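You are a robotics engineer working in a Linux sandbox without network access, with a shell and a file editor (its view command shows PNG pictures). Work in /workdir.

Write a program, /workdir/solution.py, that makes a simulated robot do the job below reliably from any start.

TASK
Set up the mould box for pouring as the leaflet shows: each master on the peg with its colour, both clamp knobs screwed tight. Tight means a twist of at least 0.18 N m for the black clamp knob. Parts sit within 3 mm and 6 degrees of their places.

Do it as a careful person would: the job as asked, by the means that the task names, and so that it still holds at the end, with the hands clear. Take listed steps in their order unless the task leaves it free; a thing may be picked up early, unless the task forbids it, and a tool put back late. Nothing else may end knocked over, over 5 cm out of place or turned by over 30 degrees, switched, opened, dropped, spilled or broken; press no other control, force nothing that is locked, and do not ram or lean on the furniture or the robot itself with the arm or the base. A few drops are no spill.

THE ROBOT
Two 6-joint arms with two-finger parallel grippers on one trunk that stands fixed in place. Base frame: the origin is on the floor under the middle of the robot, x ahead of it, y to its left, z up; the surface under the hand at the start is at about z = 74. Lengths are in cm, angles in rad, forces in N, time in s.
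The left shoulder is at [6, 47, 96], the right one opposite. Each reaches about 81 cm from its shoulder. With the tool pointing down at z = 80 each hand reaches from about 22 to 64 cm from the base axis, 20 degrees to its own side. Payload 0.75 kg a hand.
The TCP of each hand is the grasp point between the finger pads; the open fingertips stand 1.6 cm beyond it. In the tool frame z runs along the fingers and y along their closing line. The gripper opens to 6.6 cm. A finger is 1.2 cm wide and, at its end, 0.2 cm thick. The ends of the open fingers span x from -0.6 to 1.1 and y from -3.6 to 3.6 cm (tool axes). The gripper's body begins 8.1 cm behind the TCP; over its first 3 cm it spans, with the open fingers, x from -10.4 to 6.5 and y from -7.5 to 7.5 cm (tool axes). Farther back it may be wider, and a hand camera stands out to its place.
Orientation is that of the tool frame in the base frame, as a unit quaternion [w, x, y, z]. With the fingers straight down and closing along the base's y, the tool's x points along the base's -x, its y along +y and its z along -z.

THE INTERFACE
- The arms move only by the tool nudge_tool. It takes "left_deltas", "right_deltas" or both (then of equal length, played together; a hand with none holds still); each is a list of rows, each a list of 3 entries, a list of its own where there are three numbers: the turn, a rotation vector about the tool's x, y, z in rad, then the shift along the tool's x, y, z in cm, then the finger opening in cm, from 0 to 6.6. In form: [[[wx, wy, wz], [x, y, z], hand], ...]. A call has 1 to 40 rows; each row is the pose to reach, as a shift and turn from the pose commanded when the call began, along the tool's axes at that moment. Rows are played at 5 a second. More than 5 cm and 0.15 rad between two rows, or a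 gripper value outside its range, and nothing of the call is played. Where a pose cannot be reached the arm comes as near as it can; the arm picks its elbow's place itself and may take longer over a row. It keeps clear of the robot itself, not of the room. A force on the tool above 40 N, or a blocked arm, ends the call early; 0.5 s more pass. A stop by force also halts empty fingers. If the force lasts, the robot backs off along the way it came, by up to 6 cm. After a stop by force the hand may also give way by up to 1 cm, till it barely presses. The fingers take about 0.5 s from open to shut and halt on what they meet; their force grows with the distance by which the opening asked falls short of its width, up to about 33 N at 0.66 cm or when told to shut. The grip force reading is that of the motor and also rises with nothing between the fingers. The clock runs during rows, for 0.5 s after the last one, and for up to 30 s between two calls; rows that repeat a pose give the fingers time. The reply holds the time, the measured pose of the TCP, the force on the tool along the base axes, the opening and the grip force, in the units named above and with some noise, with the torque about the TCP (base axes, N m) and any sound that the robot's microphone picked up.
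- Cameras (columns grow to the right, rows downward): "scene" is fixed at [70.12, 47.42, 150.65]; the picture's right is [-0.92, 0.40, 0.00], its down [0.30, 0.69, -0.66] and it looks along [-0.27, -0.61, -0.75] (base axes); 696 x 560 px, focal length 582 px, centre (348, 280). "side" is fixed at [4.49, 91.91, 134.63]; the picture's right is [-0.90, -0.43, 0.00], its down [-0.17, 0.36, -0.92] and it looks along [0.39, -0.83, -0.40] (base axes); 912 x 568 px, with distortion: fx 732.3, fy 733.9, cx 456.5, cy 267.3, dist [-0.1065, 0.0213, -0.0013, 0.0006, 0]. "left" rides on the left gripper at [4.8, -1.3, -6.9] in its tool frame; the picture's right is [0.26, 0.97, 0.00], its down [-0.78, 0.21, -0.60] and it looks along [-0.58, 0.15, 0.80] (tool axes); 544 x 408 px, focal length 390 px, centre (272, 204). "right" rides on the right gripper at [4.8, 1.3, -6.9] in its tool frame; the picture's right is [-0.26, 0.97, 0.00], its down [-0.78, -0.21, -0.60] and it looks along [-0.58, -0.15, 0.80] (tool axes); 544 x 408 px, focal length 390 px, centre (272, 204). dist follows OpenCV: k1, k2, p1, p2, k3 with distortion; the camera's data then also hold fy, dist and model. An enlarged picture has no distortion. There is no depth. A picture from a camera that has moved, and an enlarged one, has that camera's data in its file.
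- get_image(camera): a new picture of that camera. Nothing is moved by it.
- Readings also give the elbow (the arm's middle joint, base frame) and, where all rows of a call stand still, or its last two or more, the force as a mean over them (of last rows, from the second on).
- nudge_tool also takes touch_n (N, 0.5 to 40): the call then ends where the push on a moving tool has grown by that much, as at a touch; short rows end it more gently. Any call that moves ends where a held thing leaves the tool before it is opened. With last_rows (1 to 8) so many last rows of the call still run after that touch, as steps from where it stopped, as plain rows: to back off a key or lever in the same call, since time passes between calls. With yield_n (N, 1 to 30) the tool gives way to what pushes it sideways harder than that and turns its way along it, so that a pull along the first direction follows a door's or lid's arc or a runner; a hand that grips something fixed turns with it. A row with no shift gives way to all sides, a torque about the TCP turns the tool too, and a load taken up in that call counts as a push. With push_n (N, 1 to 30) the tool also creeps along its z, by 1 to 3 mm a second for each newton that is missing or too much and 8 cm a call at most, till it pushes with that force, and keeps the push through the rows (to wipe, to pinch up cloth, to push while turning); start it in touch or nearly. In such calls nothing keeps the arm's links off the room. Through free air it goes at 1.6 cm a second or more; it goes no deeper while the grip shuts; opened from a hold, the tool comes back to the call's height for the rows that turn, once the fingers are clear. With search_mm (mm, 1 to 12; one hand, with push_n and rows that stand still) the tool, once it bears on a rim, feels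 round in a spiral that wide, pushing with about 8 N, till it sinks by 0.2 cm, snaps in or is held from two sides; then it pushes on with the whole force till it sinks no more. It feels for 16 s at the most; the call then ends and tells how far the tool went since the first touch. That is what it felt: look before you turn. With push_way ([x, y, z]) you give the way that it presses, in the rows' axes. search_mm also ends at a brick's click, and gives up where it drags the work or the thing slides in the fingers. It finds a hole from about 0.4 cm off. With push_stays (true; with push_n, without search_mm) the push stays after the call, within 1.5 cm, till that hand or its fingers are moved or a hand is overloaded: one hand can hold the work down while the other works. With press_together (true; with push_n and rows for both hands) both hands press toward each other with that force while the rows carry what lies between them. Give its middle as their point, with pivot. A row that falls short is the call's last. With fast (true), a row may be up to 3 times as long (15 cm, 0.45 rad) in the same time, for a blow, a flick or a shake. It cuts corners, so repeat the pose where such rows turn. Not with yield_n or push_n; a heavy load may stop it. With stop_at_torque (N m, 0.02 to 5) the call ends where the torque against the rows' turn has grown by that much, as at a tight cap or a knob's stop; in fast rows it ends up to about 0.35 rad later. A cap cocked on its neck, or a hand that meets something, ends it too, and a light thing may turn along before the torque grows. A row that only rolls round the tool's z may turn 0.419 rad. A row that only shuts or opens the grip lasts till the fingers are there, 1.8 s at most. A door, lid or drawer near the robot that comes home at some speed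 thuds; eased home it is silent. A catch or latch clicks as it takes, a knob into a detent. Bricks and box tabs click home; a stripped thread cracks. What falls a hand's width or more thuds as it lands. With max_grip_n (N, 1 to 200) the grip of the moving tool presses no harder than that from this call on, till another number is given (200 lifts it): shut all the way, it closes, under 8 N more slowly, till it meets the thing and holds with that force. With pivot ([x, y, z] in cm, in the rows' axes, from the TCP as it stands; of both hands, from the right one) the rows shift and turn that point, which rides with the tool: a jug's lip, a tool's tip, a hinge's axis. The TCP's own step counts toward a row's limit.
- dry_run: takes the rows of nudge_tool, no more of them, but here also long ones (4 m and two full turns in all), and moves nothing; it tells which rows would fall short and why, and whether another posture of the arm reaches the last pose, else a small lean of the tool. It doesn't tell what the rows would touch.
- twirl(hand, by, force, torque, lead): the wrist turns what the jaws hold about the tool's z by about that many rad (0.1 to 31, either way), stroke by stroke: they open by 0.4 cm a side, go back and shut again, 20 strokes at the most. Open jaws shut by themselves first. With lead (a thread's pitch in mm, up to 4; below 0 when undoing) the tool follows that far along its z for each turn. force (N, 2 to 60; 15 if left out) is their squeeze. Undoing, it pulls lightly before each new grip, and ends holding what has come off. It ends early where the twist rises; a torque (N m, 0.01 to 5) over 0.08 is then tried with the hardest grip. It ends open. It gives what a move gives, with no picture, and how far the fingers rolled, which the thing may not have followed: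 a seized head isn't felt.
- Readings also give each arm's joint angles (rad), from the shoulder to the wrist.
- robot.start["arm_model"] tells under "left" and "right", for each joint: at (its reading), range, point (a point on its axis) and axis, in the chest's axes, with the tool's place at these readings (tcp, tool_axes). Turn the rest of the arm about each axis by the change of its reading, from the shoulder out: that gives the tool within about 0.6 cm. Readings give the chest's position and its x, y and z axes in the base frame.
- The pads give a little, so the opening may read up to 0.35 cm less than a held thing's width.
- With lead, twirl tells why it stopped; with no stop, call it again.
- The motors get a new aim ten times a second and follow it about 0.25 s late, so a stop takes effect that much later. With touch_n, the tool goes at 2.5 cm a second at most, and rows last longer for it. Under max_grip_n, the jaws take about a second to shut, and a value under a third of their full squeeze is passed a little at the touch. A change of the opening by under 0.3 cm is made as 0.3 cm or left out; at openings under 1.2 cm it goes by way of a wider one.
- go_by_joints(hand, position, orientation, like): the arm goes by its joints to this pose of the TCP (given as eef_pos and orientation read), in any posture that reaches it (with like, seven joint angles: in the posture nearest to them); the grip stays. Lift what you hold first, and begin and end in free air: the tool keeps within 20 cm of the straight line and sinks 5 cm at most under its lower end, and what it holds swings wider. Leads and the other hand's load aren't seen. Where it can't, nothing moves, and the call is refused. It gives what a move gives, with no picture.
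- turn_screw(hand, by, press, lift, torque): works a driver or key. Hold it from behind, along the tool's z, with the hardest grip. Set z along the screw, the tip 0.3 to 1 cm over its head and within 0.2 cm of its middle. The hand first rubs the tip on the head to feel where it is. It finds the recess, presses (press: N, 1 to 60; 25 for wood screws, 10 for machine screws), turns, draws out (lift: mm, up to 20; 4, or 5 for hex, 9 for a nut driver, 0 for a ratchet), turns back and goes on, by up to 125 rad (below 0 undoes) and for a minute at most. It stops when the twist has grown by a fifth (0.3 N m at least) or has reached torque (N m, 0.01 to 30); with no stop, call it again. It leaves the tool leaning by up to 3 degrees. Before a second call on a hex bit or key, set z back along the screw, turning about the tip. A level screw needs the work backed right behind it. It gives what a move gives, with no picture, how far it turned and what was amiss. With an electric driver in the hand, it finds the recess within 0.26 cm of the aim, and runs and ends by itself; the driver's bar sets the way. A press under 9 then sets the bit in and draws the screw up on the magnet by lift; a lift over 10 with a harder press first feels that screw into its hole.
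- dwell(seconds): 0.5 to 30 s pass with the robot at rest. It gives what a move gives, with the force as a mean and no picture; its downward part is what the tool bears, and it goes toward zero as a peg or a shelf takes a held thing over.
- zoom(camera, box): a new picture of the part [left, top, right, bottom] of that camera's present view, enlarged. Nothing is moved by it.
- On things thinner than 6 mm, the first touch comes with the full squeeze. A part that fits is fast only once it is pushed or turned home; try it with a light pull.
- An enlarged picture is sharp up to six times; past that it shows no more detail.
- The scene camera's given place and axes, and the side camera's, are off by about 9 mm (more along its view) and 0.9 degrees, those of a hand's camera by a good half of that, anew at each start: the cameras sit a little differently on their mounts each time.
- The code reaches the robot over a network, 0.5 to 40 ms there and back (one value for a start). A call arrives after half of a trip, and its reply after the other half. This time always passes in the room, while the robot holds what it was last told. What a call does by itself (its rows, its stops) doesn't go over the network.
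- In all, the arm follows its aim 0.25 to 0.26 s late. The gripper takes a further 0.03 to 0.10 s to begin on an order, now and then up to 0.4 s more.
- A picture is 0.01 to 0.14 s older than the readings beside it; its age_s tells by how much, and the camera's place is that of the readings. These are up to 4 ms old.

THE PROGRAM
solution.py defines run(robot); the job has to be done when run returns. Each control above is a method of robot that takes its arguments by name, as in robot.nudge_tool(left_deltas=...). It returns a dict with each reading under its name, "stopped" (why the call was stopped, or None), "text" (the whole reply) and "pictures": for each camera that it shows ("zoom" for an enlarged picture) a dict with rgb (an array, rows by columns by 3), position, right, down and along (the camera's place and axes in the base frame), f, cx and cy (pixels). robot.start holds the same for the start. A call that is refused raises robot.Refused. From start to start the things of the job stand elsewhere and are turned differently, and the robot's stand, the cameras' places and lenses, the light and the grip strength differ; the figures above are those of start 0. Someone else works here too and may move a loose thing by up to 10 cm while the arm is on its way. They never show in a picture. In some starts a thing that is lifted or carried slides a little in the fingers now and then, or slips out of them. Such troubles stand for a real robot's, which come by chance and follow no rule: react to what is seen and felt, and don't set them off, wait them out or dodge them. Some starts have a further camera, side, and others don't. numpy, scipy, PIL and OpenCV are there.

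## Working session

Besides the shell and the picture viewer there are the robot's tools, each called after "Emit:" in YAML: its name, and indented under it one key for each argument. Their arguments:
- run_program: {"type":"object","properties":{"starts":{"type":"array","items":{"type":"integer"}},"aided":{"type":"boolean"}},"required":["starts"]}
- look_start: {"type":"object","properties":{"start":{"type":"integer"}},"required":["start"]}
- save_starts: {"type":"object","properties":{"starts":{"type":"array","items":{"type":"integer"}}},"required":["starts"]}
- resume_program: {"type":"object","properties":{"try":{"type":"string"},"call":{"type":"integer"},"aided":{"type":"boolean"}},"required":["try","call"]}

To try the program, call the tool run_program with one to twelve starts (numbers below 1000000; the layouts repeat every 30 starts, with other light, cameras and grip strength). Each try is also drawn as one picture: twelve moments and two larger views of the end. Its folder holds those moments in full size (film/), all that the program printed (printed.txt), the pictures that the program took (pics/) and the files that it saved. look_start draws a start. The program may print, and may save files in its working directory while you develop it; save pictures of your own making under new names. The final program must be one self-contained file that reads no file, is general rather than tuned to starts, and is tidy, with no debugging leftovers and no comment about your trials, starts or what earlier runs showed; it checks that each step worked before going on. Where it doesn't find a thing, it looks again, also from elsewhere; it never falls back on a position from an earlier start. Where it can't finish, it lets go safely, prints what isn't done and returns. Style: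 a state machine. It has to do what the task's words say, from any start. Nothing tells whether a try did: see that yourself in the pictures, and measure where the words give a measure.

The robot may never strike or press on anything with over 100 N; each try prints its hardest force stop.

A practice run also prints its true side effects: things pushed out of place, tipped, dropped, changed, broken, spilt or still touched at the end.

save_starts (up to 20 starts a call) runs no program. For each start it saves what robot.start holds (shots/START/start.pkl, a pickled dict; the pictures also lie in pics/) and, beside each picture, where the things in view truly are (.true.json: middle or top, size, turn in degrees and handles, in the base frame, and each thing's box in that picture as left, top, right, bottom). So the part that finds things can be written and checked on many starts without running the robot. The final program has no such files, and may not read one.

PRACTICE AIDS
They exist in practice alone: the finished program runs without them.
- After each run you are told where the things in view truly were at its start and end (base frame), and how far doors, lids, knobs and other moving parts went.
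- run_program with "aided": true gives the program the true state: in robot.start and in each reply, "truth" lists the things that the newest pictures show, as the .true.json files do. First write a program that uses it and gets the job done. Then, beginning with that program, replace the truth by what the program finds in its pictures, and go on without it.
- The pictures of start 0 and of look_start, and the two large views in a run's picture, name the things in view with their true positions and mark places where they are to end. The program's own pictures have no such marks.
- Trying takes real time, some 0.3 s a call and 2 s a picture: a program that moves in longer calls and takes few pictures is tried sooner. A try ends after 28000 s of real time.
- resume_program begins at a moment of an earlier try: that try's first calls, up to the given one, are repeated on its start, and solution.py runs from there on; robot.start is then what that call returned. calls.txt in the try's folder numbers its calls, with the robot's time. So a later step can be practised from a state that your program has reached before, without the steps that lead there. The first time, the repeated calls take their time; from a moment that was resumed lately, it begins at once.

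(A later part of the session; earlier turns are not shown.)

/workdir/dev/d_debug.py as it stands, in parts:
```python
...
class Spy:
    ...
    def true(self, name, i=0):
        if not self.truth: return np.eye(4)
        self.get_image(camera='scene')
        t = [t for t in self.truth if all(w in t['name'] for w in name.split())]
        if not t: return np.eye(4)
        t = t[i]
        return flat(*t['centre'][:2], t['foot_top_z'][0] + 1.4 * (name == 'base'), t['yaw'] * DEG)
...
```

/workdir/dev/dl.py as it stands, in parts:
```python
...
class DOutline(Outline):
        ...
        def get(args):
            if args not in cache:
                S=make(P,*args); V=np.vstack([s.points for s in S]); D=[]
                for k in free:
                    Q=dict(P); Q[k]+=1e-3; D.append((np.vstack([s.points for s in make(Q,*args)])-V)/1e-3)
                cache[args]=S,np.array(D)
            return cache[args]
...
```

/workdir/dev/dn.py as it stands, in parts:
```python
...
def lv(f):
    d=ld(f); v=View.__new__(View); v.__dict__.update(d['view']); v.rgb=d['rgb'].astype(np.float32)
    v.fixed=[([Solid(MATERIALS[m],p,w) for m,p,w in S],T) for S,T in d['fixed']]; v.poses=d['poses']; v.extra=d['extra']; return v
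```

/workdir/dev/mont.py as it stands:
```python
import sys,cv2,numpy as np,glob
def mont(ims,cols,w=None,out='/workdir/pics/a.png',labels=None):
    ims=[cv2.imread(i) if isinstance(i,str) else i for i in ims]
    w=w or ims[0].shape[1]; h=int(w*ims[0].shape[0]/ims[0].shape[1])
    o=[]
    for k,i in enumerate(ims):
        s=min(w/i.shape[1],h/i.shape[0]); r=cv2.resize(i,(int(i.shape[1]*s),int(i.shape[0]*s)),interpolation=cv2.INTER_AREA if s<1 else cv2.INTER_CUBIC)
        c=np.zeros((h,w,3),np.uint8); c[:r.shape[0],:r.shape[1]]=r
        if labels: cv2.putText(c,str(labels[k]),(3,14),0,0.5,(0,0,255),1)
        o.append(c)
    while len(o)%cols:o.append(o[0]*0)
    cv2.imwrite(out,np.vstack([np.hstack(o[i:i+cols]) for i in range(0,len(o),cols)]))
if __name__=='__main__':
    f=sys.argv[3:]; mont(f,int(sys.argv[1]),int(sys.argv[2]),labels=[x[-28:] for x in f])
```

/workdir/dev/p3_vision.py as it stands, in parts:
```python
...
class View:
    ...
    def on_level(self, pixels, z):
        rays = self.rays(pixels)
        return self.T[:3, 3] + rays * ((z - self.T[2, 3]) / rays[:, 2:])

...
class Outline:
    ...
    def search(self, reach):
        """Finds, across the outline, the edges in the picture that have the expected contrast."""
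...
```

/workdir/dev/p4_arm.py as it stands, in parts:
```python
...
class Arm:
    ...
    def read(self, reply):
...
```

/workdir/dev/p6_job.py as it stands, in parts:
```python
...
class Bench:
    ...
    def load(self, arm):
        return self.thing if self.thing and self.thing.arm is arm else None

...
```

```bash
cd /workdir; cat dev/common.py | head -40; cat dev/dl.py; cat dev/g7.py; python3 - <<'E'
import json,glob
for n in range(30):
    f=glob.glob(f'shots/{n}/pics/*scene.true.json') or glob.glob(f'shots/{n}/**/*scene*.true.json',recursive=True)
    if not f: continue
    d=json.load(open(f[0])); d=d if isinstance(d,list) else d.get('things',d)
    print(n,[(t['name'][:5],t['centre'][:2],t['yaw']) for t in d if 'cream' in t['name'] or 'base' in t['name'] or 'grey mould' in t['name']], [t['size'] for t in d if 'cream' in t['name']] if n==0 else '')
E
```

```text
import numpy as np, cv2, time, pickle
from scipy.spatial.transform import Rotation as Rot
np.set_printoptions(precision=2, suppress=True, linewidth=200)
def q2R(q): return Rot.from_quat([q[1],q[2],q[3],q[0]]).as_matrix()
def rv(R): return Rot.from_matrix(R).as_rotvec()
def Rv(v): return Rot.from_rotvec(v).as_matrix()
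DOWN=np.diag([-1.,1,-1])
def down(yaw=0., pitch=0.):
    return Rv([0,0,yaw])@Rv([0,-pitch,0])@DOWN
class Arm:
    def __init__(s, robot, side):
        s.robot=robot; s.side=side; s.take(robot.start); s.cp=s.p.copy(); s.cR=s.R.copy(); s.w=6.6
    def take(s,r):
        h=s.side; s.r=r
        s.p=np.array(r[h+'_eef_pos'],float); s.R=q2R(r[h+'_orientation']); s.F=np.array(r[h+'_force']); s.width=r[h+'_gripper_width']; s.q=np.array(r[h+'_joint angles'])
    def rows(s,rows,**kw):
        r=s.robot.nudge_tool(**{s.side+'_deltas':rows},**kw); s.take(r); return r
    def move(s,p=None,R=None,w=None,step=2.5,hold=0,astep=0.13,**kw):
        p=s.cp if p is None else np.array(p,float); R=s.cR if R is None else R; w=s.w if w is None else w
        d=s.cR.T@(p-s.cp); a=rv(s.cR.T@R)
        n=int(max(1,np.ceil(np.linalg.norm(d)/step),np.ceil(np.linalg.norm(a)/astep)))
        rows=[[list(a*i/n),list(d*i/n),w] for i in range(1,n+1)]
        rows+= [rows[-1]]*hold
        r=s.rows(rows,**kw); s.cp=p; s.cR=R; s.w=w
        return r
    def show(s,tag=''):
        print(f"{tag:10s} t={s.r['time']} cmd",s.cp,'p',s.p,'err',s.p-s.cp,'rot',np.degrees(rv(s.R@s.cR.T)),'F',s.F,'w',s.width,s.r[s.side+'_gripper_force'],s.r['stopped'])
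LOG=[]
def snap(robot,cam,name,box=None,arm=None):
    r=robot.zoom(camera=cam,box=[float(b) for b in box]) if box is not None else robot.get_image(camera=cam)
    p=r['pictures']['zoom' if box is not None else cam]
    p=dict(p); p['name']=name; p['cam']=cam; p['truth']=r.get('truth')
    if arm is not None: p['tp']=arm.p.copy(); p['tR']=arm.R.copy(); p['q']=arm.q.copy(); p['w']=arm.width
    pickle.dump(p,open(f'{name}.pkl','wb'))
    cv2.imwrite(name+'.png',p['rgb'][:,:,::-1])
    return p
def thing(r,name): return [t for t in r['truth'] if name in t['name']]
def proj(p,X):
    X=np.atleast_2d(X)-p['position']; z=X@p['along']; x=X@p['right']/z; y=X@p['down']/z
    if p.get('dist') is not None:
import sys,pickle,glob,time
sys.path.insert(0,'/workdir/dev')
for f in ('p0_head','p1_solid','p3_vision','shapes_par','p2_fingers'): exec(open(f'/workdir/dev/{f}.py').read())
from mont import mont
np.set_printoptions(precision=2,suppress=True,linewidth=200)
def ld(f): return pickle.load(open(f,'rb'))
def tpose(p,name,i=0,dz=0):
    t=[t for t in p['truth'] if name in t['name']][i]
    return flat(*t['centre'][:2],t['foot_top_z'][0]+dz,t['yaw']*DEG)
def draw(view,bodies,scale=1,im=None,full=False):
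    im=cv2.resize(np.clip(view.rgb,0,255).astype(np.uint8)[:,:,::-1].copy(),None,fx=scale,fy=scale,interpolation=cv2.INTER_CUBIC)
    for k,(S,T) in enumerate(bodies):
        if full:
            eye=apply(inverse(T),view.T[:3,3]); o=Outline.__new__(Outline); o.view=view
            for s in S:
                r=o.rim(s,T,eye,3.0)
                if len(r):
                    for u in view.project(apply(T,r[:,:3]))[0]:
                        if np.abs(u).max()<5000: cv2.circle(im,tuple(np.round(((u+.5)*scale-.5)*8).astype(int)),4,(255,0,255),-1,cv2.LINE_AA,3)
            continue
        o=Outline(view,S,T,bodies[:k]+bodies[k+1:])
        if not len(o.points): continue
        o.search(3); g,m,_=o.match(T,1.2)
        for u,gg,mm in zip(o.pixel,g,m):
            cv2.circle(im,tuple(np.round(((u+.5)*scale-.5)*8).astype(int)),8,(0,255,0) if abs(gg)<1.5 and mm>.08 else (255,0,255),-1,cv2.LINE_AA,3)
    return im

class DOutline(Outline):
    """keeps, for each sample, which vertices it lies between"""
    def __init__(self,view,solids,T,others=(),**k):
        self.tab=[]; self.solids=solids
        super().__init__(view,solids,T,others,**k)
        idx=np.round(self.weight).astype(int); tab=np.array(self.tab).reshape(-1,5)[idx]
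        self.ia,self.ib,self.sh,self.weight=tab[:,0].astype(int),tab[:,1].astype(int),tab[:,2:3],tab[:,3]; self.si=tab[:,4].astype(int)
    def rim(self,solid,T,eye,spacing):
        first,second=solid.sides
        edge=(first[:,:3]@eye+first[:,3]>0)!=(second[:,:3]@eye+second[:,3]>0)
        a,b=solid.ends[0][edge],solid.ends[1][edge]
        r=super().rim(solid,T,eye,spacing)
        if not len(r): return r
        si=[s is solid for s in self.solids].index(True); off=sum(len(s.points) for s in self.solids[:si])
        ends=[self.view.project(apply(T,e))[0] for e in (a,b)]
        length=np.minimum(np.linalg.norm(ends[0]-ends[1],axis=1),1500)+1e-6; total=np.cumsum(length)
        at=np.arange(spacing/2,length.sum(),spacing); i=np.searchsorted(total,at); share=(total[i]-at)/length[i]
        f=lambda q: np.abs(q[:,None]-solid.points[None]).sum(2).argmin(1)+off
        n=len(self.tab); self.tab+=list(np.c_[f(a)[i],f(b)[i],share,r[:,10],np.full(len(i),si)])
        r[:,10]=n+np.arange(len(i)); return r
def shapefit(make,P,free,groups,reaches=(8,5,3,3),psig=0.5,verbose=True):
    """groups: dicts with views=[(view,args)], T, T0, sig, others"""
    P=dict(P); Pi=dict(P); n=len(free)
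    for reach in reaches:
        cache={}
        def get(args):
            if args not in cache:
                S=make(P,*args); V=np.vstack([s.points for s in S]); D=[]
                for k in free:
                    Q=dict(P); Q[k]+=1e-3; D.append((np.vstack([s.points for s in make(Q,*args)])-V)/1e-3)
                cache[args]=S,np.array(D)
            return cache[args]
        O=[]
        for g in groups:
            os=[]
            for v,args in g['views']:
                S,D=get(args); o=DOutline(v,S,g['T'],g.get('others',()))
                if len(o.points): o.search(reach); o.D=D[:,o.ia]*o.sh+D[:,o.ib]*(1-o.sh); os.append(o)
            O.append(os)
        for scale in np.geomspace(reach*.8,max(reach/4,1.2),8):
            N=n+6*len(groups); H=np.zeros((N,N)); b=np.zeros(N); tot=[]
            H[range(n),range(n)]+=1/psig**2; b[:n]-=np.array([P[k]-Pi[k] for k in free])/psig**2
            for j,(g,os) in enumerate(zip(groups,O)):
                ix=np.r_[:n,n+6*j:n+6*j+6]; pr=1/np.square(g['sig']); H[ix[n:],ix[n:]]+=pr; b[ix[n:]]-=pr*offset(g['T'],g['T0'])
                for o in os:
                    gap,m,J=o.match(g['T'],scale); Jp=np.einsum('kij,ij->ik',o.D,J[:,:3]@g['T'][:3,:3]); J=np.c_[Jp,J]
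                    W=J.T*m*o.weight/scale**2; H[np.ix_(ix,ix)]+=W@J; b[ix]+=W@gap; tot.append(np.c_[gap,m])
            d=np.linalg.solve(H,b)
            for k,x in zip(free,d): P[k]+=x
            for j,(g,os) in enumerate(zip(groups,O)):
                g['T']=moved(g['T'],d[n+6*j:n+6*j+6])
                for o in os: o.points=o.points+np.einsum('k,kij->ij',d[:n],o.D)
        t=np.vstack(tot); ok=(abs(t[:,0])<1.5)&(t[:,1]>.08)
        if verbose: print('reach',reach,'support %.3f rms %.3f'%(ok.mean(),np.sqrt((t[ok,0]**2).mean())))
    sd=np.sqrt(np.diag(np.linalg.inv(H))[:n])
    print(', '.join(f'{k}={P[k]:.3f}'+(f'(±{s:.2f})' if s>0.015 else '') for k,s in zip(free,sd)))
    return P
def mount_of(run,c):
    side={'r':'right','l':'left'}[c]; N=nominal_mount(side)
    p=ld(f'{run}/f{c}6.6.pkl'); v=View(p,N); S=finger_solids(p['w'])
    F=Fit([v],S,np.eye(4),[.6,.6,.6,.008,.008,.008],reaches=(45,25,12,6,3))
    return inverse(F.T)@N,F
def handview(p,M):
    v=View(p); tool=v.given@inverse(nominal_mount(p['cam'])); v.tool=tool; v.T=tool@M; v.fixed=[(finger_solids(p['w']),tool)]; return v
exec(open('/workdir/dev/g5.py').read().split("if __name__")[0])
J=setup(0)
J.travel=lambda arm,T,o=6.6: print(arm.side, pr(T)[:3].round(0), T[:3,2].round(1), end=' ')
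J.make_room=lambda *a: None
for a in J.arms.values(): a.look=lambda: 1
for s in SPOTS+[(28,0),(20,0),(20,10),(66,0),(68,20)]: print(s, J.overlook(s))
for n in range(30):
    J=setup(n); t=[t for f in glob.glob(f'/workdir/shots/{n}/pics/*.true.json') for d in [json.load(open(f))] for t in (d if isinstance(d,list) else d['things']) if 'base' in t['name']][0]
    B=J.base; J.base=flat(*t['centre'][:2],PLATE,t['yaw']*DEG); a,g,G=J.plan_drag(); J.base=B
    J.done=set(range(7)); J.step=7; J.thing=[t for t in J.loose if t.kind=='cross'][0]; J.loose=[t for t in J.loose if t.kind in('cross','knob','cup')]; p=J.plan(J.thing)
    print(n,a.side[0],len(G),p and round(np.degrees(np.arccos(-p[1][2,2]))),end=' | ')
0 [('mould', [50.5, -12.7], -41.0), ('cream', [56.0, 12.0], -90.0)] [[22.0, 26.0, 1.4]]
1 [('mould', [50.9, -9.0], -84.0), ('cream', [56.0, 17.0], -90.0), ('grey ', [54.3, -35.7], -83.0)] 
2 [('mould', [48.6, -13.5], -166.0), ('grey ', [54.0, -42.9], -89.0), ('cream', [56.0, 12.0], -90.0)] 
3 [('mould', [55.7, -2.4], 27.0), ('cream', [56.0, 22.0], -90.0), ('grey ', [54.1, -28.4], -96.0)] 
4 [('mould', [50.7, -3.1], -95.0), ('cream', [56.0, 22.0], -90.0)] 
5 [('mould', [54.7, 2.1], 141.0), ('cream', [56.0, 27.0], -90.0)] 
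6 [('mould', [49.1, -12.1], 145.0), ('cream', [56.0, 12.0], -90.0)] 
7 [('mould', [54.2, -4.4], -77.0), ('cream', [56.0, 22.0], -90.0), ('grey ', [56.2, -29.1], -89.0)] 
8 [('mould', [50.3, -3.1], 46.0), ('cream', [56.0, 22.0], -90.0), ('grey ', [55.2, -32.2], -92.0)] 
9 [('mould', [50.8, -10.3], 12.0), ('grey ', [54.6, -37.1], -82.0), ('cream', [56.0, 17.0], -90.0)] 
10 [('mould', [50.1, -15.1], -56.0), ('cream', [56.0, 12.0], -90.0), ('grey ', [55.8, -41.1], -88.0)] 
11 [('mould', [56.6, 1.5], 20.0), ('cream', [56.0, 27.0], -90.0)] 
12 [('mould', [54.7, -3.2], 136.0), ('cream', [56.0, 22.0], -90.0), ('grey ', [54.4, -30.7], -87.0)] 
13 [('mould', [48.8, -4.1], 160.0), ('grey ', [55.8, -27.0], -91.0), ('cream', [56.0, 22.0], -90.0)] 
14 [('mould', [51.9, -7.7], -164.0), ('cream', [56.0, 22.0], -90.0)] 
15 [('mould', [56.5, -3.9], 124.0), ('cream', [56.0, 22.0], -90.0)] 
16 [('mould', [52.4, -8.2], -41.0), ('cream', [56.0, 17.0], -90.0), ('grey ', [54.0, -37.4], -90.0)] 
17 [('mould', [51.4, -5.6], -79.0), ('cream', [56.0, 22.0], -90.0)] 
18 [('mould', [51.7, -13.9], 172.0), ('grey ', [54.7, -38.0], -96.0)] 
19 [('mould', [56.6, 4.7], 79.0), ('grey ', [54.7, -20.6], -95.0), ('cream', [56.0, 32.0], -90.0)] 
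20 [('mould', [52.7, 0.6], -69.0), ('cream', [56.0, 27.0], -90.0), ('grey ', [54.1, -29.5], -99.0)] 
21 [('mould', [57.4, -5.2], -94.0), ('cream', [56.0, 22.0], -90.0), ('grey ', [54.6, -29.3], -91.0)] 
22 [('mould', [55.5, 1.9], -146.0), ('cream', [56.0, 27.0], -90.0)] 
23 [('mould', [48.8, -7.2], -175.0), ('cream', [56.0, 22.0], -90.0), ('grey ', [55.4, -31.2], -95.0)] 
24 [('mould', [54.9, -4.5], 23.0)] 
25 [('mould', [51.5, -4.8], 177.0), ('cream', [56.0, 22.0], -90.0), ('grey ', [54.6, -29.3], -99.0)] 
26 [('mould', [48.6, 6.8], 104.0), ('cream', [56.0, 32.0], -90.0), ('grey ', [54.4, -19.2], -89.0)] 
27 [('mould', [54.2, -7.5], 174.0), ('cream', [56.0, 22.0], -90.0), ('grey ', [54.6, -28.7], -89.0)] 
28 [('mould', [50.9, -4.5], -54.0), ('cream', [56.0, 20.6], -92.0)] 
29 [('mould', [51.5, -3.3], -107.0), ('cream', [56.0, 22.0], -90.0), ('grey ', [55.2, -30.5], -94.0)] 
```

```bash
cd /workdir; for r in runs/02[4-9]* runs/030*; do grep -h -A6 'plan long wall' $r/log.txt 2>/dev/null | grep 'plan long\|at grasp' | sed 's/  */ /g;s/\[ /[/g' | awk -v r=${r:5} '/plan/{p=$0} /at grasp/{print r, p, "W", $NF}' | sed 's/plan long wall//' | cut -c1-130; done
```

```text
025_start40  233.5  left tip [0. 0. 3.] way [-0.21 0. -0.98] lean [-8. -0. -0.] 58.315 W 0.45
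025_start40  271.1  left tip [1.3 0. 3. ] way [-0.41 0. -0.91] lean [-16. -0. 0.] 59.083 W 0.59
025_start41  275.4  left tip [0. 0. 3.] way [0. 0. -1.] lean [0. 0. 0.] 57.181 W 0.38
025_start41  301.6  left tip [1.3 0. 3. ] way [0. 0. -1.] lean [-8. 0. 0.] 58.728 W 0.45
025_start42  248.9  left tip [0. 0. 3.] way [0. 0. -1.] lean [0. 0. 0.] 58.306 W 0.38
025_start42  387.9  left tip [0. 0. 3.] way [-0.21 0. -0.98] lean [-8. -0. -0.] 58.549 W 0.5
025_start43  232.3  left tip [0. 0. 3.] way [0. 0. -1.] lean [0. 0. 0.] 58.448 W 0.39
025_start43  285.6  left tip [0. 0. 3.] way [-0.21 0. -0.98] lean [-8. -0. -0.] 58.719 W 0.45
030_start45  295.1  left tip [0. 0. 3.] way [-0.21 0. -0.98] lean [0. 0. 0.] 58.358 W 0.37
030_start45  331.3  left tip [0. 0. 3.] way [-0.21 0. -0.98] lean [-16. -0. 0.] 58.3 W 0.61
030_start46  339.5  left tip [0. 0. 3.] way [-0.21 0. -0.98] lean [-8. -0. 0.] 58.431 W 0.46
030_start46  378.4  left tip [1.3 0. 3. ] way [-0.21 0. -0.98] lean [-12. -0. 0.] 58.765 W 0.49
030_start47  206.2  left tip [0. 0. 3.] way [0. 0. -1.] lean [0. 0. 0.] 58.182 W 0.39
030_start47  250.5  left tip [0. 0. 3.] way [-0.21 0. -0.98] lean [-8. -0. 0.] 58.904 W 0.44
```

```bash
cd /workdir; cat dev/g5.py; cat dev/dn.py | head -30; python3 - <<'E'
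import pickle,cv2,numpy as np
d=pickle.load(open('runs/030_start45/v067_long_wall.pkl','rb'))
im=d['rgb'][:130,80:200,::-1]; im=cv2.resize(im,None,fx=7,fy=7,interpolation=cv2.INTER_CUBIC)
im=np.clip(im*2.0,0,255).astype(np.uint8)
d2=pickle.load(open('runs/030_start45/v066_long_wall.pkl','rb'))
im2=cv2.resize(d2['rgb'][50:180,140:260,::-1],None,fx=7,fy=7,interpolation=cv2.INTER_CUBIC)
cv2.imwrite('pics/a.png',np.hstack([im,im2]))
print(d['view'],d2['view']['T'])
E
```

```text
exec(open('/workdir/dev/dn.py').read())
import json
class Fake: pass
def setup(n,B=None):
    r=Fake(); r.start=ld(f'/workdir/shots/{n}/start.pkl'); J=Job(r); J.base=flat(29.5,0,PLATE,-.2) if B is None else B
    seen={}
    for f in glob.glob(f'/workdir/shots/{n}/pics/*.true.json'):
        d=json.load(open(f)); d=d if isinstance(d,list) else d['things']
        for t in d: seen[t['name'],tuple(t['centre'])]=t
    J.loose=[Thing(k,flat(*t['centre'][:2],t['foot_top_z'][0],t['yaw']*DEG)) for t in seen.values() for k in KINDS if all(w in t['name'] for w in k.split())]
    return J
if __name__=='__main__':
  for n in map(int,sys.argv[1:]):
    J=setup(n); print('start',n,J.within_reach())
    for k,(kind,seat) in enumerate(STEPS):
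        c=[t for t in J.loose if t.kind==kind]
        if not c: J.done.add(k); continue
        J.step=k; J.thing=min(c,key=lambda t:t.T[0,3]); t0=time.time(); p=J.plan(J.thing)
        if p is None: print(kind,'NONE',J.thing.T[:3,3])
        else:
            arm,g,l=p; s=min(J.seats(arm,kind,g),key=lambda s:s[0]); T=J.base@s[1]@g
            print(f'{kind:13s}',J.thing.T[:2,3],arm.side[0],'tip',apply(g,TIP),'way',(J.thing.T@l)[:3,2],'cam',(J.thing.T@l)[:2,0],'st %.1f'%arm.chain.stretch(J.thing.T@l),'| rise',s[2],'way',T[:2,2],'cam',T[:2,0],'%.1fs'%(time.time()-t0))
        J.loose.remove(J.thing); J.done.add(k)
import sys,pickle,glob,time
sys.path.insert(0,'/workdir/dev')
for f in ('p0_head','p1_solid','p2_shapes','p3_vision','p4_arm','p5_grasp','p5b_find','p6_job','p7_states'): exec(open(f'/workdir/dev/{f}.py').read())
_s=open('/workdir/dev/dl.py').read(); exec(_s[_s.index('from mont'):])
def note(*a): print(*a)
def pr(T): return np.r_[T[:3, 3], rotvec(T[:3, :3]) / DEG]
def po(A, B): return offset(A, B) * [1, 1, 1, 57.3, 57.3, 57.3]
def carried(S,T): return [Solid(MATERIALS[s.material],apply(T,s.points),s.weight) for s in S]
def lv(f):
    d=ld(f); v=View.__new__(View); v.__dict__.update(d['view']); v.rgb=d['rgb'].astype(np.float32)
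    v.fixed=[([Solid(MATERIALS[m],p,w) for m,p,w in S],T) for S,T in d['fixed']]; v.poses=d['poses']; v.extra=d['extra']; return v
{'size': array([544, 408]), 'f': 390.4, 'centre': array([271.5, 203.5]), 'T': array([[ 9.46099334e-01, -3.44793806e-02,  3.22036058e-01,
         6.22156901e+01],
       [ 2.28480824e-01, -6.33671850e-01, -7.39091672e-01,
         3.21090469e+01],
       [ 2.29548608e-01,  7.72833202e-01, -5.91638638e-01,
         8.72967324e+01],
       [ 0.00000000e+00,  0.00000000e+00,  0.00000000e+00,
         1.00000000e+00]])} [[ 9.49184642e-01 -9.00648888e-03  3.14590842e-01  5.90756038e+01]
 [ 2.40184067e-01 -6.25205197e-01 -7.42583380e-01  3.78170475e+01]
 [ 2.03371899e-01  7.80408447e-01 -5.91271956e-01  9.20588439e+01]
 [ 0.00000000e+00  0.00000000e+00  0.00000000e+00  1.00000000e+00]]
```

View /workdir/pics/a.png

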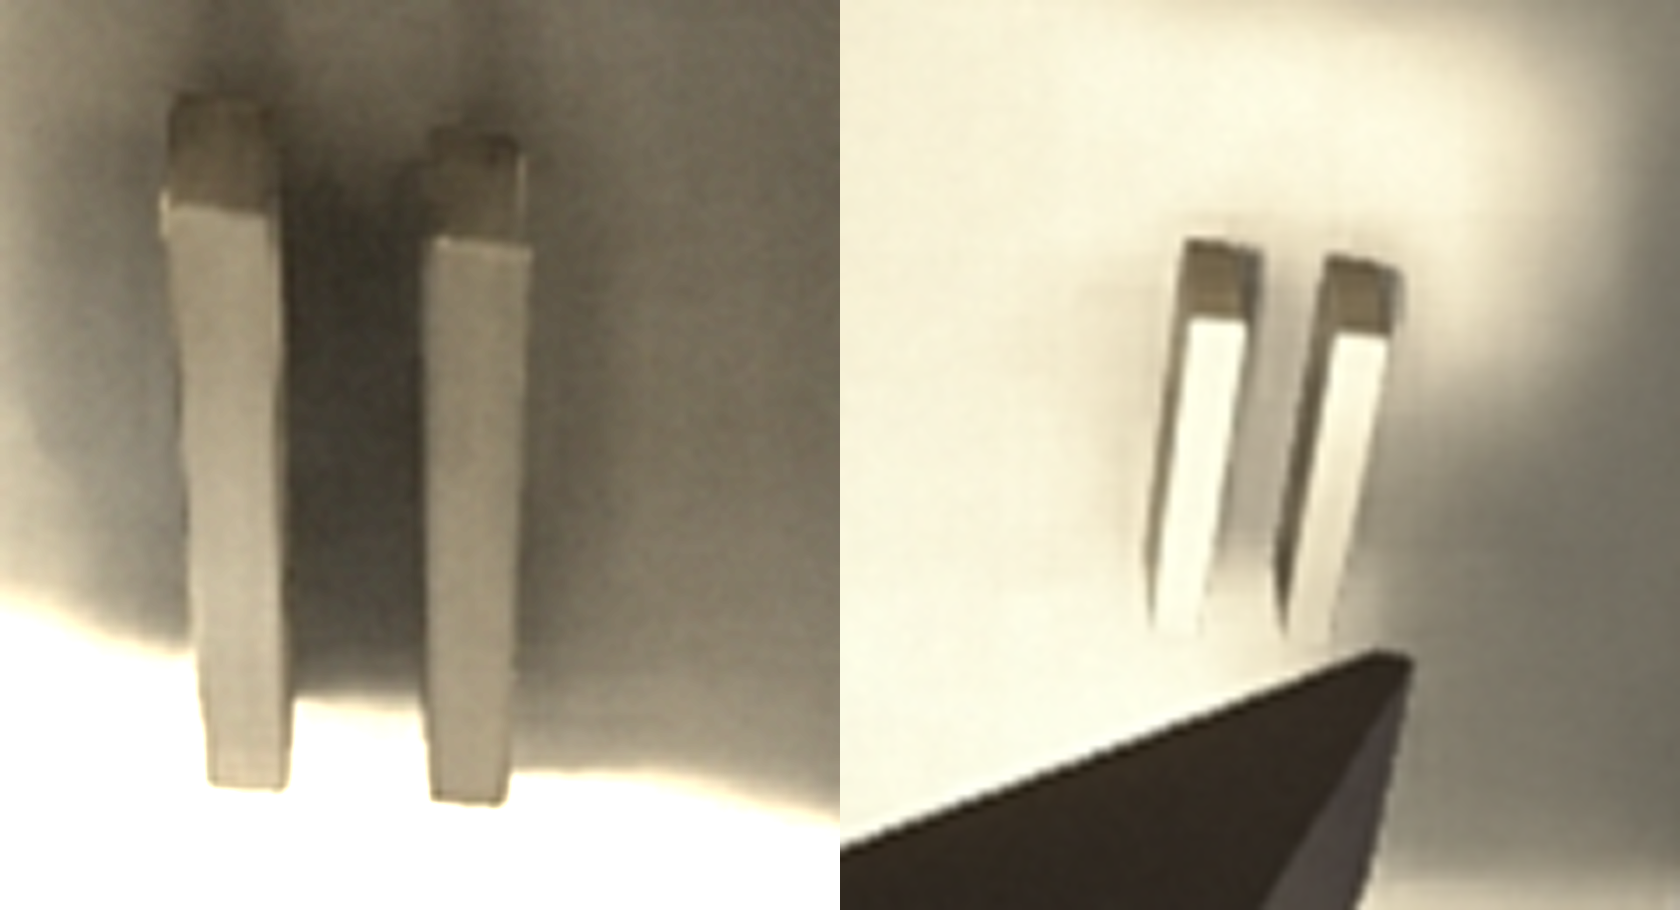

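```bash
cd /workdir; cat > dev/m1.py <<'E'
exec(open('/workdir/dev/dn.py').read())
v=lv('runs/030_start45/v067_long_wall.pkl')
P=(np.array([[166,203],[276,210],[425,237],[531,246],[208,784],[287,790],[431,798],[507,804]])+.5)/7-.5+[80,0]
for z in (75.4,75.2): print(v.on_level(P,z)[:,:2].T)
P=(np.array([[172,97],[265,97],[430,125],[520,135]])+.5)/7-.5+[80,0]
print(v.on_level(P,74.4)[:,:2].T)
E
python3 dev/m1.py
```

```text
[[61.41 61.84 62.44 62.88 61.35 61.72 62.41 62.79]
 [25.76 25.78 25.72 25.73 22.73 22.72 22.7  22.68]]
[[61.4  61.84 62.45 62.89 61.34 61.71 62.42 62.8 ]
 [25.65 25.67 25.61 25.62 22.58 22.56 22.54 22.52]]
[[61.41 61.79 62.49 62.88]
 [25.72 25.76 25.72 25.72]]
```

```bash
cd /workdir; python3 - <<'E'
import glob,re,collections
import numpy as np
S=collections.defaultdict(list); NB=[]
for f in sorted(glob.glob('runs/02[3-9]*/log.txt')+glob.glob('runs/030*/log.txt')):
    last=None
    for l in open(f):
        m=re.search(r'PECK (\D+) (\d+) ',l)
        if m: last=(m[1],int(m[2]))
        if ('== seat_part' in l or '== recover' in l) and last: S[last[0]].append(str(last[1])+('' if 'seat' in l else 'x')); last=None
        m=re.search(r'near base (\S+) (\d+) \[(.*)\]',l)
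        if m: NB.append([float(m[1]),int(m[2]),*map(float,m[3].split())])
for k,v in S.items(): print(k,' '.join(v))
NB=np.array(NB); np.set_printoptions(precision=2,suppress=True)
print(len(NB),NB.mean(0),NB.std(0),np.percentile(np.abs(NB),95,axis=0))
E
W=190 ./l 030_start47 0 9999 | grep -n 'plan knob' ; W=190 ./l 030_start47 0 9999 | awk '/plan knob/{n++} n==2' | head -40
```

```text
316: 380.7 plan knob right tip [-0.24 -0.14 0.35] way [0. 0. -1.] lean [0. 0. 0.] 44.051
365: 453.8 plan knob right tip [-0.24 0.14 0.35] way [0. 0. -1.] lean [0. 0. 0.] 43.546
 453.8 plan knob right tip [-0.24 0.14 0.35] way [0. 0. -1.] lean [0. 0. 0.] 43.546
 462.8 see knob 0.902 51 [0.02 0.22 0.01 0. 0.05 -0.01]
 464.3 see knob 0.586 87 [-0.04 -0.01 0.05 0.02 0. 0.33]
 468.1 at grasp [0.1 -0.09 -0. 0.27 -0.52 0.46] width 2.78
 470.3 in hand 2.78 0.771 83 [0.04 -0.01 0.05 0.26 -0.07 -0.]
 470.3 == carry call 419 cpu 70 v134
 470.3 seat [8.45 0. 6. 0. 0. 135.] 0.0
 480.7 base 0.907 541 [-0.93 -1.69 0.94 -0.95 -0.76 -9.53]
 480.7 == carry call 423 cpu 72 v135
 480.7 seat [8.45 0. 6. -0. -0. -150.] 0.0
 491.6 base 0.881 509 [0.13 -0.14 0.07 -0.24 -0.11 -0.07]
 492.6 == insert call 427 cpu 73 v136
 492.6 base 0.86 840 [0.11 -0.1 0.09 -0.18 -0.12 -0.05]
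 492.6 near base 0.829 523 [-0.01 0.16 -0.01 0.36 -0.09 -0.13]
 492.6 slid? 0.461 0.451 [0.02 -0.02 -0.01 -0.88 -0.54 -0.02]
 492.6 measure knob 0.461 102 [0.02 -0.09 0.13 -0.01 0.01 -0.]
 495.3 trim 1 [0.01 -0.49 0. 0.]
 496.6 PECK knob 0 [0. 0.] [-0.01 -0.12 2.02 -0.51 0.45 0.13] -> [-0.04 0.19 0.55 0.87 0.47 0.24] [0.9, 1.4, 1.2]
 496.6 == seat_part call 432 cpu 74 v139
 496.6 home [-0.04 0.19 0.55 0.87 0.47 0.24] [0.9, 1.4, 1.2]
 496.6 == screw call 432 cpu 74 v139
 499.0 base 0.823 825 [0.01 -0.19 -0.01 -0.37 0.08 -0.09]
 499.0 near base 0.641 308 [-0.09 0.3 0.04 0.58 0.09 0.03]
 514.8 turned rod [0.48 0.03 1.86] w 2.76 twist 0.011 roll 2.739 turned 5.585 true [0.5 -88.] [28.6 -0.9 -60.]
 519.0 base 0.854 823 [0.13 -0.28 -0.17 -0.47 -0.05 -0.08]
 519.0 near base 0.62 339 [-0.13 0.24 0.18 0.48 0.13 -0.07]
 531.7 turned rod [0.67 0.11 1.83] w 2.81 twist -0.009 roll 2.761 turned 11.174 true [0.4 -44.] [28.5 -1. -61.]
 536.0 base 0.857 831 [0.09 -0.26 -0.26 -0.38 -0.12 -0.39]
 536.0 near base 0.609 308 [-0.17 0.2 0.26 0.4 0.1 0.07]
 552.9 turned rod [0.32 -0.02 1.91] w 2.76 twist 0.02 roll 2.75 turned 16.758 true [0.3 4.] [28.5 -1. -61.]
 557.1 base 0.855 826 [0.22 -0.2 -0.31 -0.35 -0.08 0.06]
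 557.1 near base 0.649 333 [-0.15 0.22 0.3 0.37 0.02 -0.09]
 573.9 turned rod [0.35 -0.09 2.04] w 2.78 twist 0.02 roll 2.752 turned 22.348 true [0.3 32.] [28.6 -1. -60.]
 578.2 base 0.867 819 [0.23 -0.17 -0.34 -0.31 0. 0.5]
 578.2 near base 0.655 340 [-0.17 0.19 0.33 0.28 0.03 0.01]
 591.7 turned rod [0.29 -0.22 1.83] w 2.78 twist 0.021 roll 2.762 turned 27.94 true [0.2 61.] [28.8 -0.9 -59.]
 596.2 base 0.846 817 [0.34 -0.07 -0.36 -0.2 -0.02 1.11]
 596.2 near base 0.652 331 [-0.2 0.18 0.4 0.34 0.03 -0.05]
 611.5 turned rod [0.57 -0.21 1.93] w 2.76 twist 0.061 roll 2.733 turned 33.525 true [0.1 120.] [28.9 -0.8 -58.]
 615.7 base 0.846 813 [0.34 -0.06 -0.41 -0.35 -0.03 1.04]Traceback (most recent call last):
  File "<stdin>", line 11, in <module>
ValueError: could not convert string to float: '0.25]'
```

```bash
cd /workdir; cat > dev/st.py <<'E'
import glob,re,collections,sys
import numpy as np
S=collections.defaultdict(list); NB=[]
for f in sorted(g for a in sys.argv[1:] for g in glob.glob(f'/workdir/runs/{a}*/log.txt')):
    last=None
    for l in open(f):
        m=re.search(r'PECK (\D+) (\d+) ',l)
        if m: last=(m[1],int(m[2]))
        if ('== seat_part' in l or '== recover' in l) and last: S[last[0]].append(str(last[1])+('' if 'seat' in l else 'x')); last=None
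        m=re.search(r'near base (\S+) (\d+) \[(.*?)\]',l)
        if m: NB.append([float(m[1]),int(m[2]),*map(float,m[3].split())])
for k,v in S.items(): print(k,' '.join(v))
NB=np.array(NB); np.set_printoptions(precision=2,suppress=True,linewidth=200)
if len(NB): print(len(NB),NB.mean(0),NB.std(0),np.percentile(np.abs(NB),95,axis=0))
E
python3 dev/st.py 02[3-9] 030; W=170 ./l 030_start47 385 425 | head -32
```

```text
grey master 0 1 0 0 0 0 0
yellow master 3 2 0 0 0 0 0
red master 0 2 0 0 0 0 0
long wall 0 0 0 0 11x 0 0 1 0 0 0 0 0 0 0
short wall 2 2 0 1 1 0 0 0 0 0 5 0 0
cross 0 0 0 11x 1 0 1 1 0 1 0 0
knob 11x 11x 11x 11x 10x 11x 11x 0x 3 0
cup 0
411 [  0.82 327.99  -0.09   0.     0.15  -0.     0.04   0.03] [  0.12 125.88   0.11   0.17   0.2    0.34   0.22   0.27] [  0.97 538.5    0.27   0.35   0.47   0.67   0.46   0.51]
 385.9 see knob 0.731 52 [0.05 -0.07 0.01 -0.02 -0.01 -3.35]
 387.4 see knob 0.83 88 [0.07 0.14 -0.13 0.02 0.08 -0.58]
 391.0 at grasp [0.3 0. 0.04 0.19 -0.54 -0.06] width 2.78
 393.3 in hand 2.78 0.79 81 [0.02 0.04 -0.02 0.01 -0.05 0.]
 393.3 == carry call 348 cpu 59 v119
 393.3 seat [8.45 0. 6. 0. 0. 75.] 0.0
 397.7 base 0.865 570 [-0.3 0.24 -0.94 0.13 0.43 0.16]
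 398.6 == insert call 352 cpu 59 v120
 398.6 base 0.812 946 [-0.29 0.26 -0.94 0.19 0.34 0.21]
 398.6 near base 0.291 182 [0.1 0.01 0.1 0.01 0.01 0.06]
 398.6 slid? 0.514 0.491 [0.08 0.07 -0.16 -2.58 1.6 -0.03]
 398.6 measure knob 0.514 107 [-0.01 -0. -0.01 -0.03 -0.02 0.]
 401.8 trim 2 [0.19 -0.27 0. 0.]
 403.1 PECK knob 0 [0. 0.] [0.18 0.13 2.25 -0.01 -0.55 0.04] -> [0.45 0.5 1.65 0.22 -0.65 0.36] [2.0, 4.2, 12.9]
 403.1 base 0.806 959 [-0.02 -0.01 -0.04 -0.02 0.05 -0.01]
 403.1 near base 0.319 204 [0.14 0.06 0.07 0.03 0.04 0.04]
 403.1 slid? 0.327 0.392 [-0.04 0.07 -0.08 -0.97 0.59 0.01]
 403.1 measure knob 0.327 107 [0.07 -0.05 -0.31 0.02 0. -0.]
 409.6 trim 7 [0.26 -0.34 0. 0.]
 410.9 again [0.3 -0.03 1.21 0.86 0.79 -0.63] [2.8, 3.9, 7.0]
 411.8 PECK knob 1 [-0. 0.] [0.12 0.11 2.02 0.98 0.56 -0.32] -> [0.3 -0.03 1.2 1.08 0.91 -0.58] [-1.8, -3.0, 12.2]
 418.9 trim 8 [0.05 -0.25 0. 0.]
 420.2 again [0.06 -0.2 1.21 0.42 0.21 -0.05] [-1.3, -2.0, 6.8]
 421.1 PECK knob 2 [0.01 -0.07] [0.12 0.02 1.9 0.55 -0.36 -0.05] -> [0.07 -0.2 1.2 0.53 0.21 -0.15] [-1.0, -3.3, 7.4]
```

```bash
cd /workdir; W=170 ./l 030_start47 350 381 | grep -v 'trim\|==' | tail -16; ./v 030_start47 3 600 119 120 121 122 137 138
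```

```text
 369.6 base 0.864 551 [-0.09 0.1 -0.45 0.29 -0. 0.28]
 370.6 base 0.784 873 [-0.09 0.16 -0.45 0.25 0.03 0.29]
 370.6 near base 0.872 207 [0.04 -0.12 0.48 0.26 -0.09 -0.12]
 370.6 measure cross 0.875 457 [-0. 0.16 -0.03 0.01 -0.23 -0.15]
 375.5 again [-0.07 0.06 1.72 0.14 0.07 -0.22] [1.2, 2.6, 0.5]
 376.4 PECK cross 0 [0. 0.] [0. -0.01 2.35 -0.43 0.04 0.1] -> [-0.08 0.07 1.39 0.03 0.07 -0.22] [1.2, 2.0, 2.0]
 376.4 base 0.804 735 [-0.14 0.17 -0.65 -0.15 0.31 0.19]
 376.4 near base 0.843 269 [0.14 -0.11 0.64 0.38 -0.23 -0.03]
 376.4 measure cross 0.868 440 [0.02 0.04 -0.05 0.25 0.14 0.2]
 376.4 SEEN [-0.08 0.05 1.35 0.06 0.01 -0.19] depth [0.85 0.85] true [-0.07 0.07 1.2 -0. -0. -180.]
 378.4 home [-0.02 -0.02 0.12 -0.04 -0.23 0.3] [-0.2, 0.5, 0.0]
 380.7 base 0.787 706 [-0.17 0.15 -0.71 -0.18 0.15 0.05]
 380.7 near base 0.829 430 [0.17 -0.2 0.74 0.1 -0.14 -0.3]
 380.7 measure cross 0.792 481 [0.05 -0.05 0.1 -0.09 -0.04 0.11]
 380.7 CHECK cross [-0.04 -0.03 0.08 -0.03 0.04 0.36] [0.09 0.07] true [0. 0. -0. -0. -0. -179.]
 380.7 plan knob right tip [-0.24 -0.14 0.35] way [0. 0. -1.] lean [0. 0. 0.] 44.051
```

View /workdir/pics/a.png

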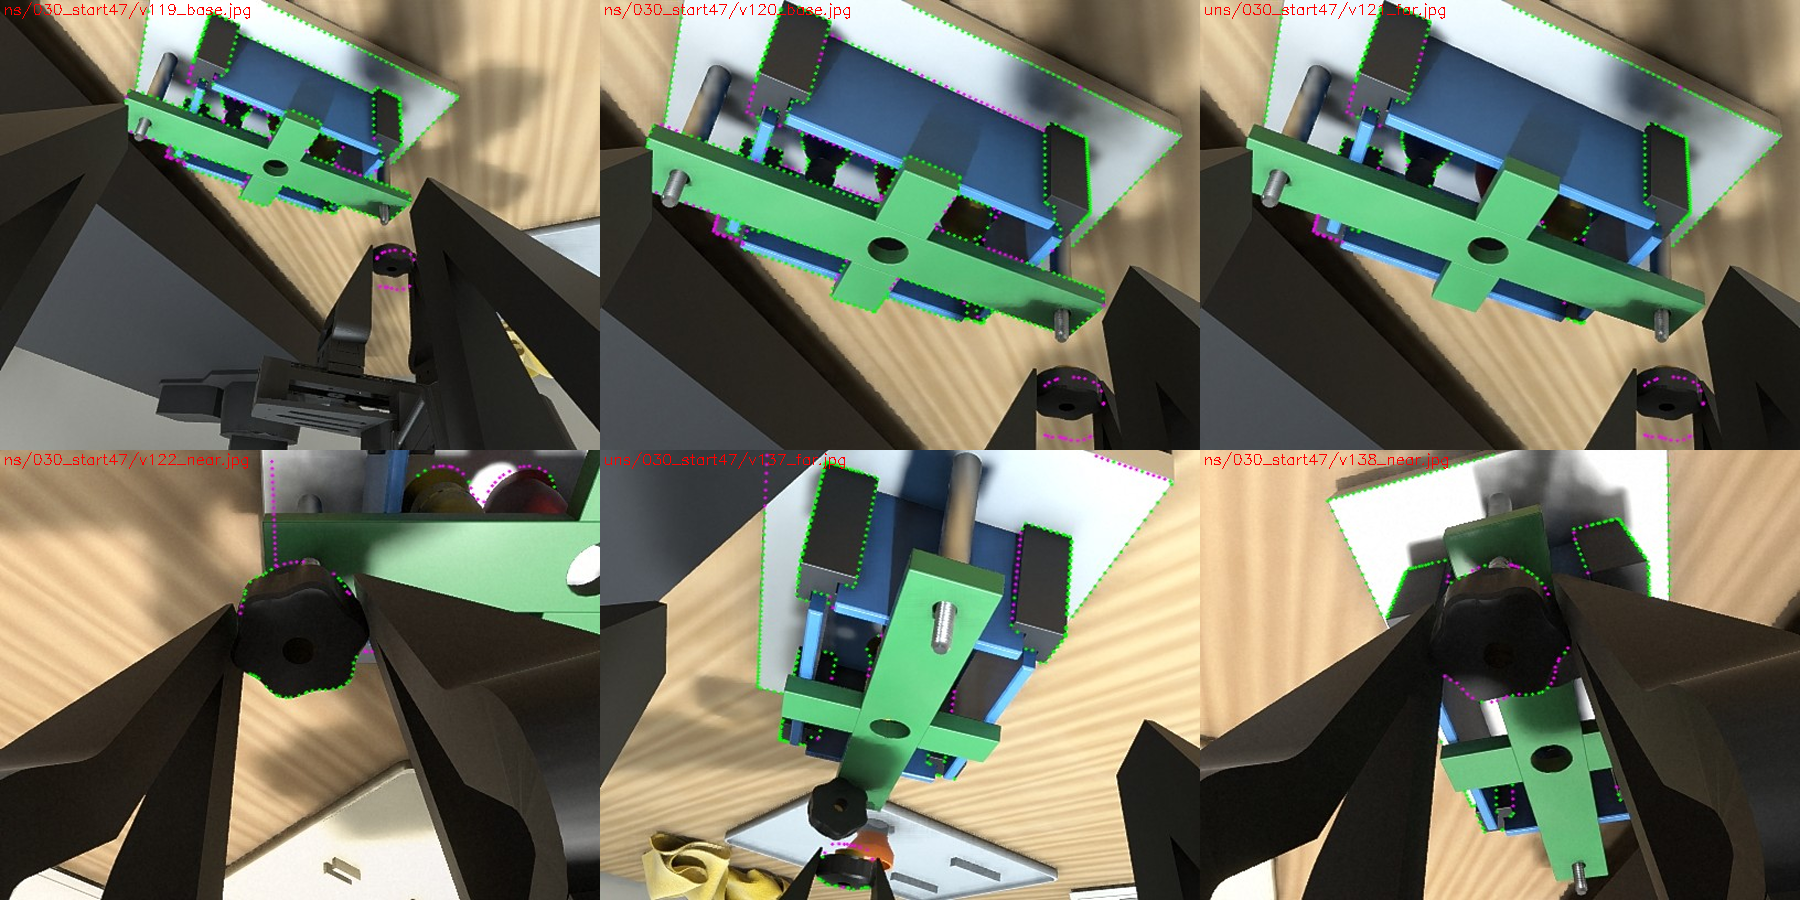

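```bash
cd /workdir; python3 - <<'E'
import pickle,cv2,numpy as np,glob,json
out=[]
for n,(x,y),h in ((121,(423,358),55),(137,(217,355),65),(122,(272,165),90),(138,(272,165),90),(117,(280,160),70),(118,(272,165),90)):
    d=pickle.load(open(glob.glob(f'runs/030_start47/v{n:03d}*.pkl')[0],'rb')); im=np.pad(d['rgb'],((100,100),(100,100),(0,0)))[y+100-h:y+100+h,x+100-h:x+100+h,::-1]
    im=(255*(cv2.resize(im,(520,520),interpolation=cv2.INTER_CUBIC)/255.)**0.5).astype(np.uint8); out.append(im)
cv2.imwrite('pics/a.png',np.vstack([np.hstack(out[:3]),np.hstack(out[3:])]))
d=json.load(open(glob.glob('shots/0/pics/*scene.true.json')[0])); d=d if isinstance(d,list) else d['things']
print([(t['name'],t['size'],t['foot_top_z']) for t in d if 'knob' in t['name'] or 'cup' in t['name']])
E
```

```text
[('orange pouring cup', [4.2, 4.2, 3.6], [74.5, 78.1]), ('black clamp knob', [2.9, 2.9, 1.6], [74.4, 76.0]), ('black clamp knob', [2.9, 2.9, 1.6], [74.4, 76.0])]
```

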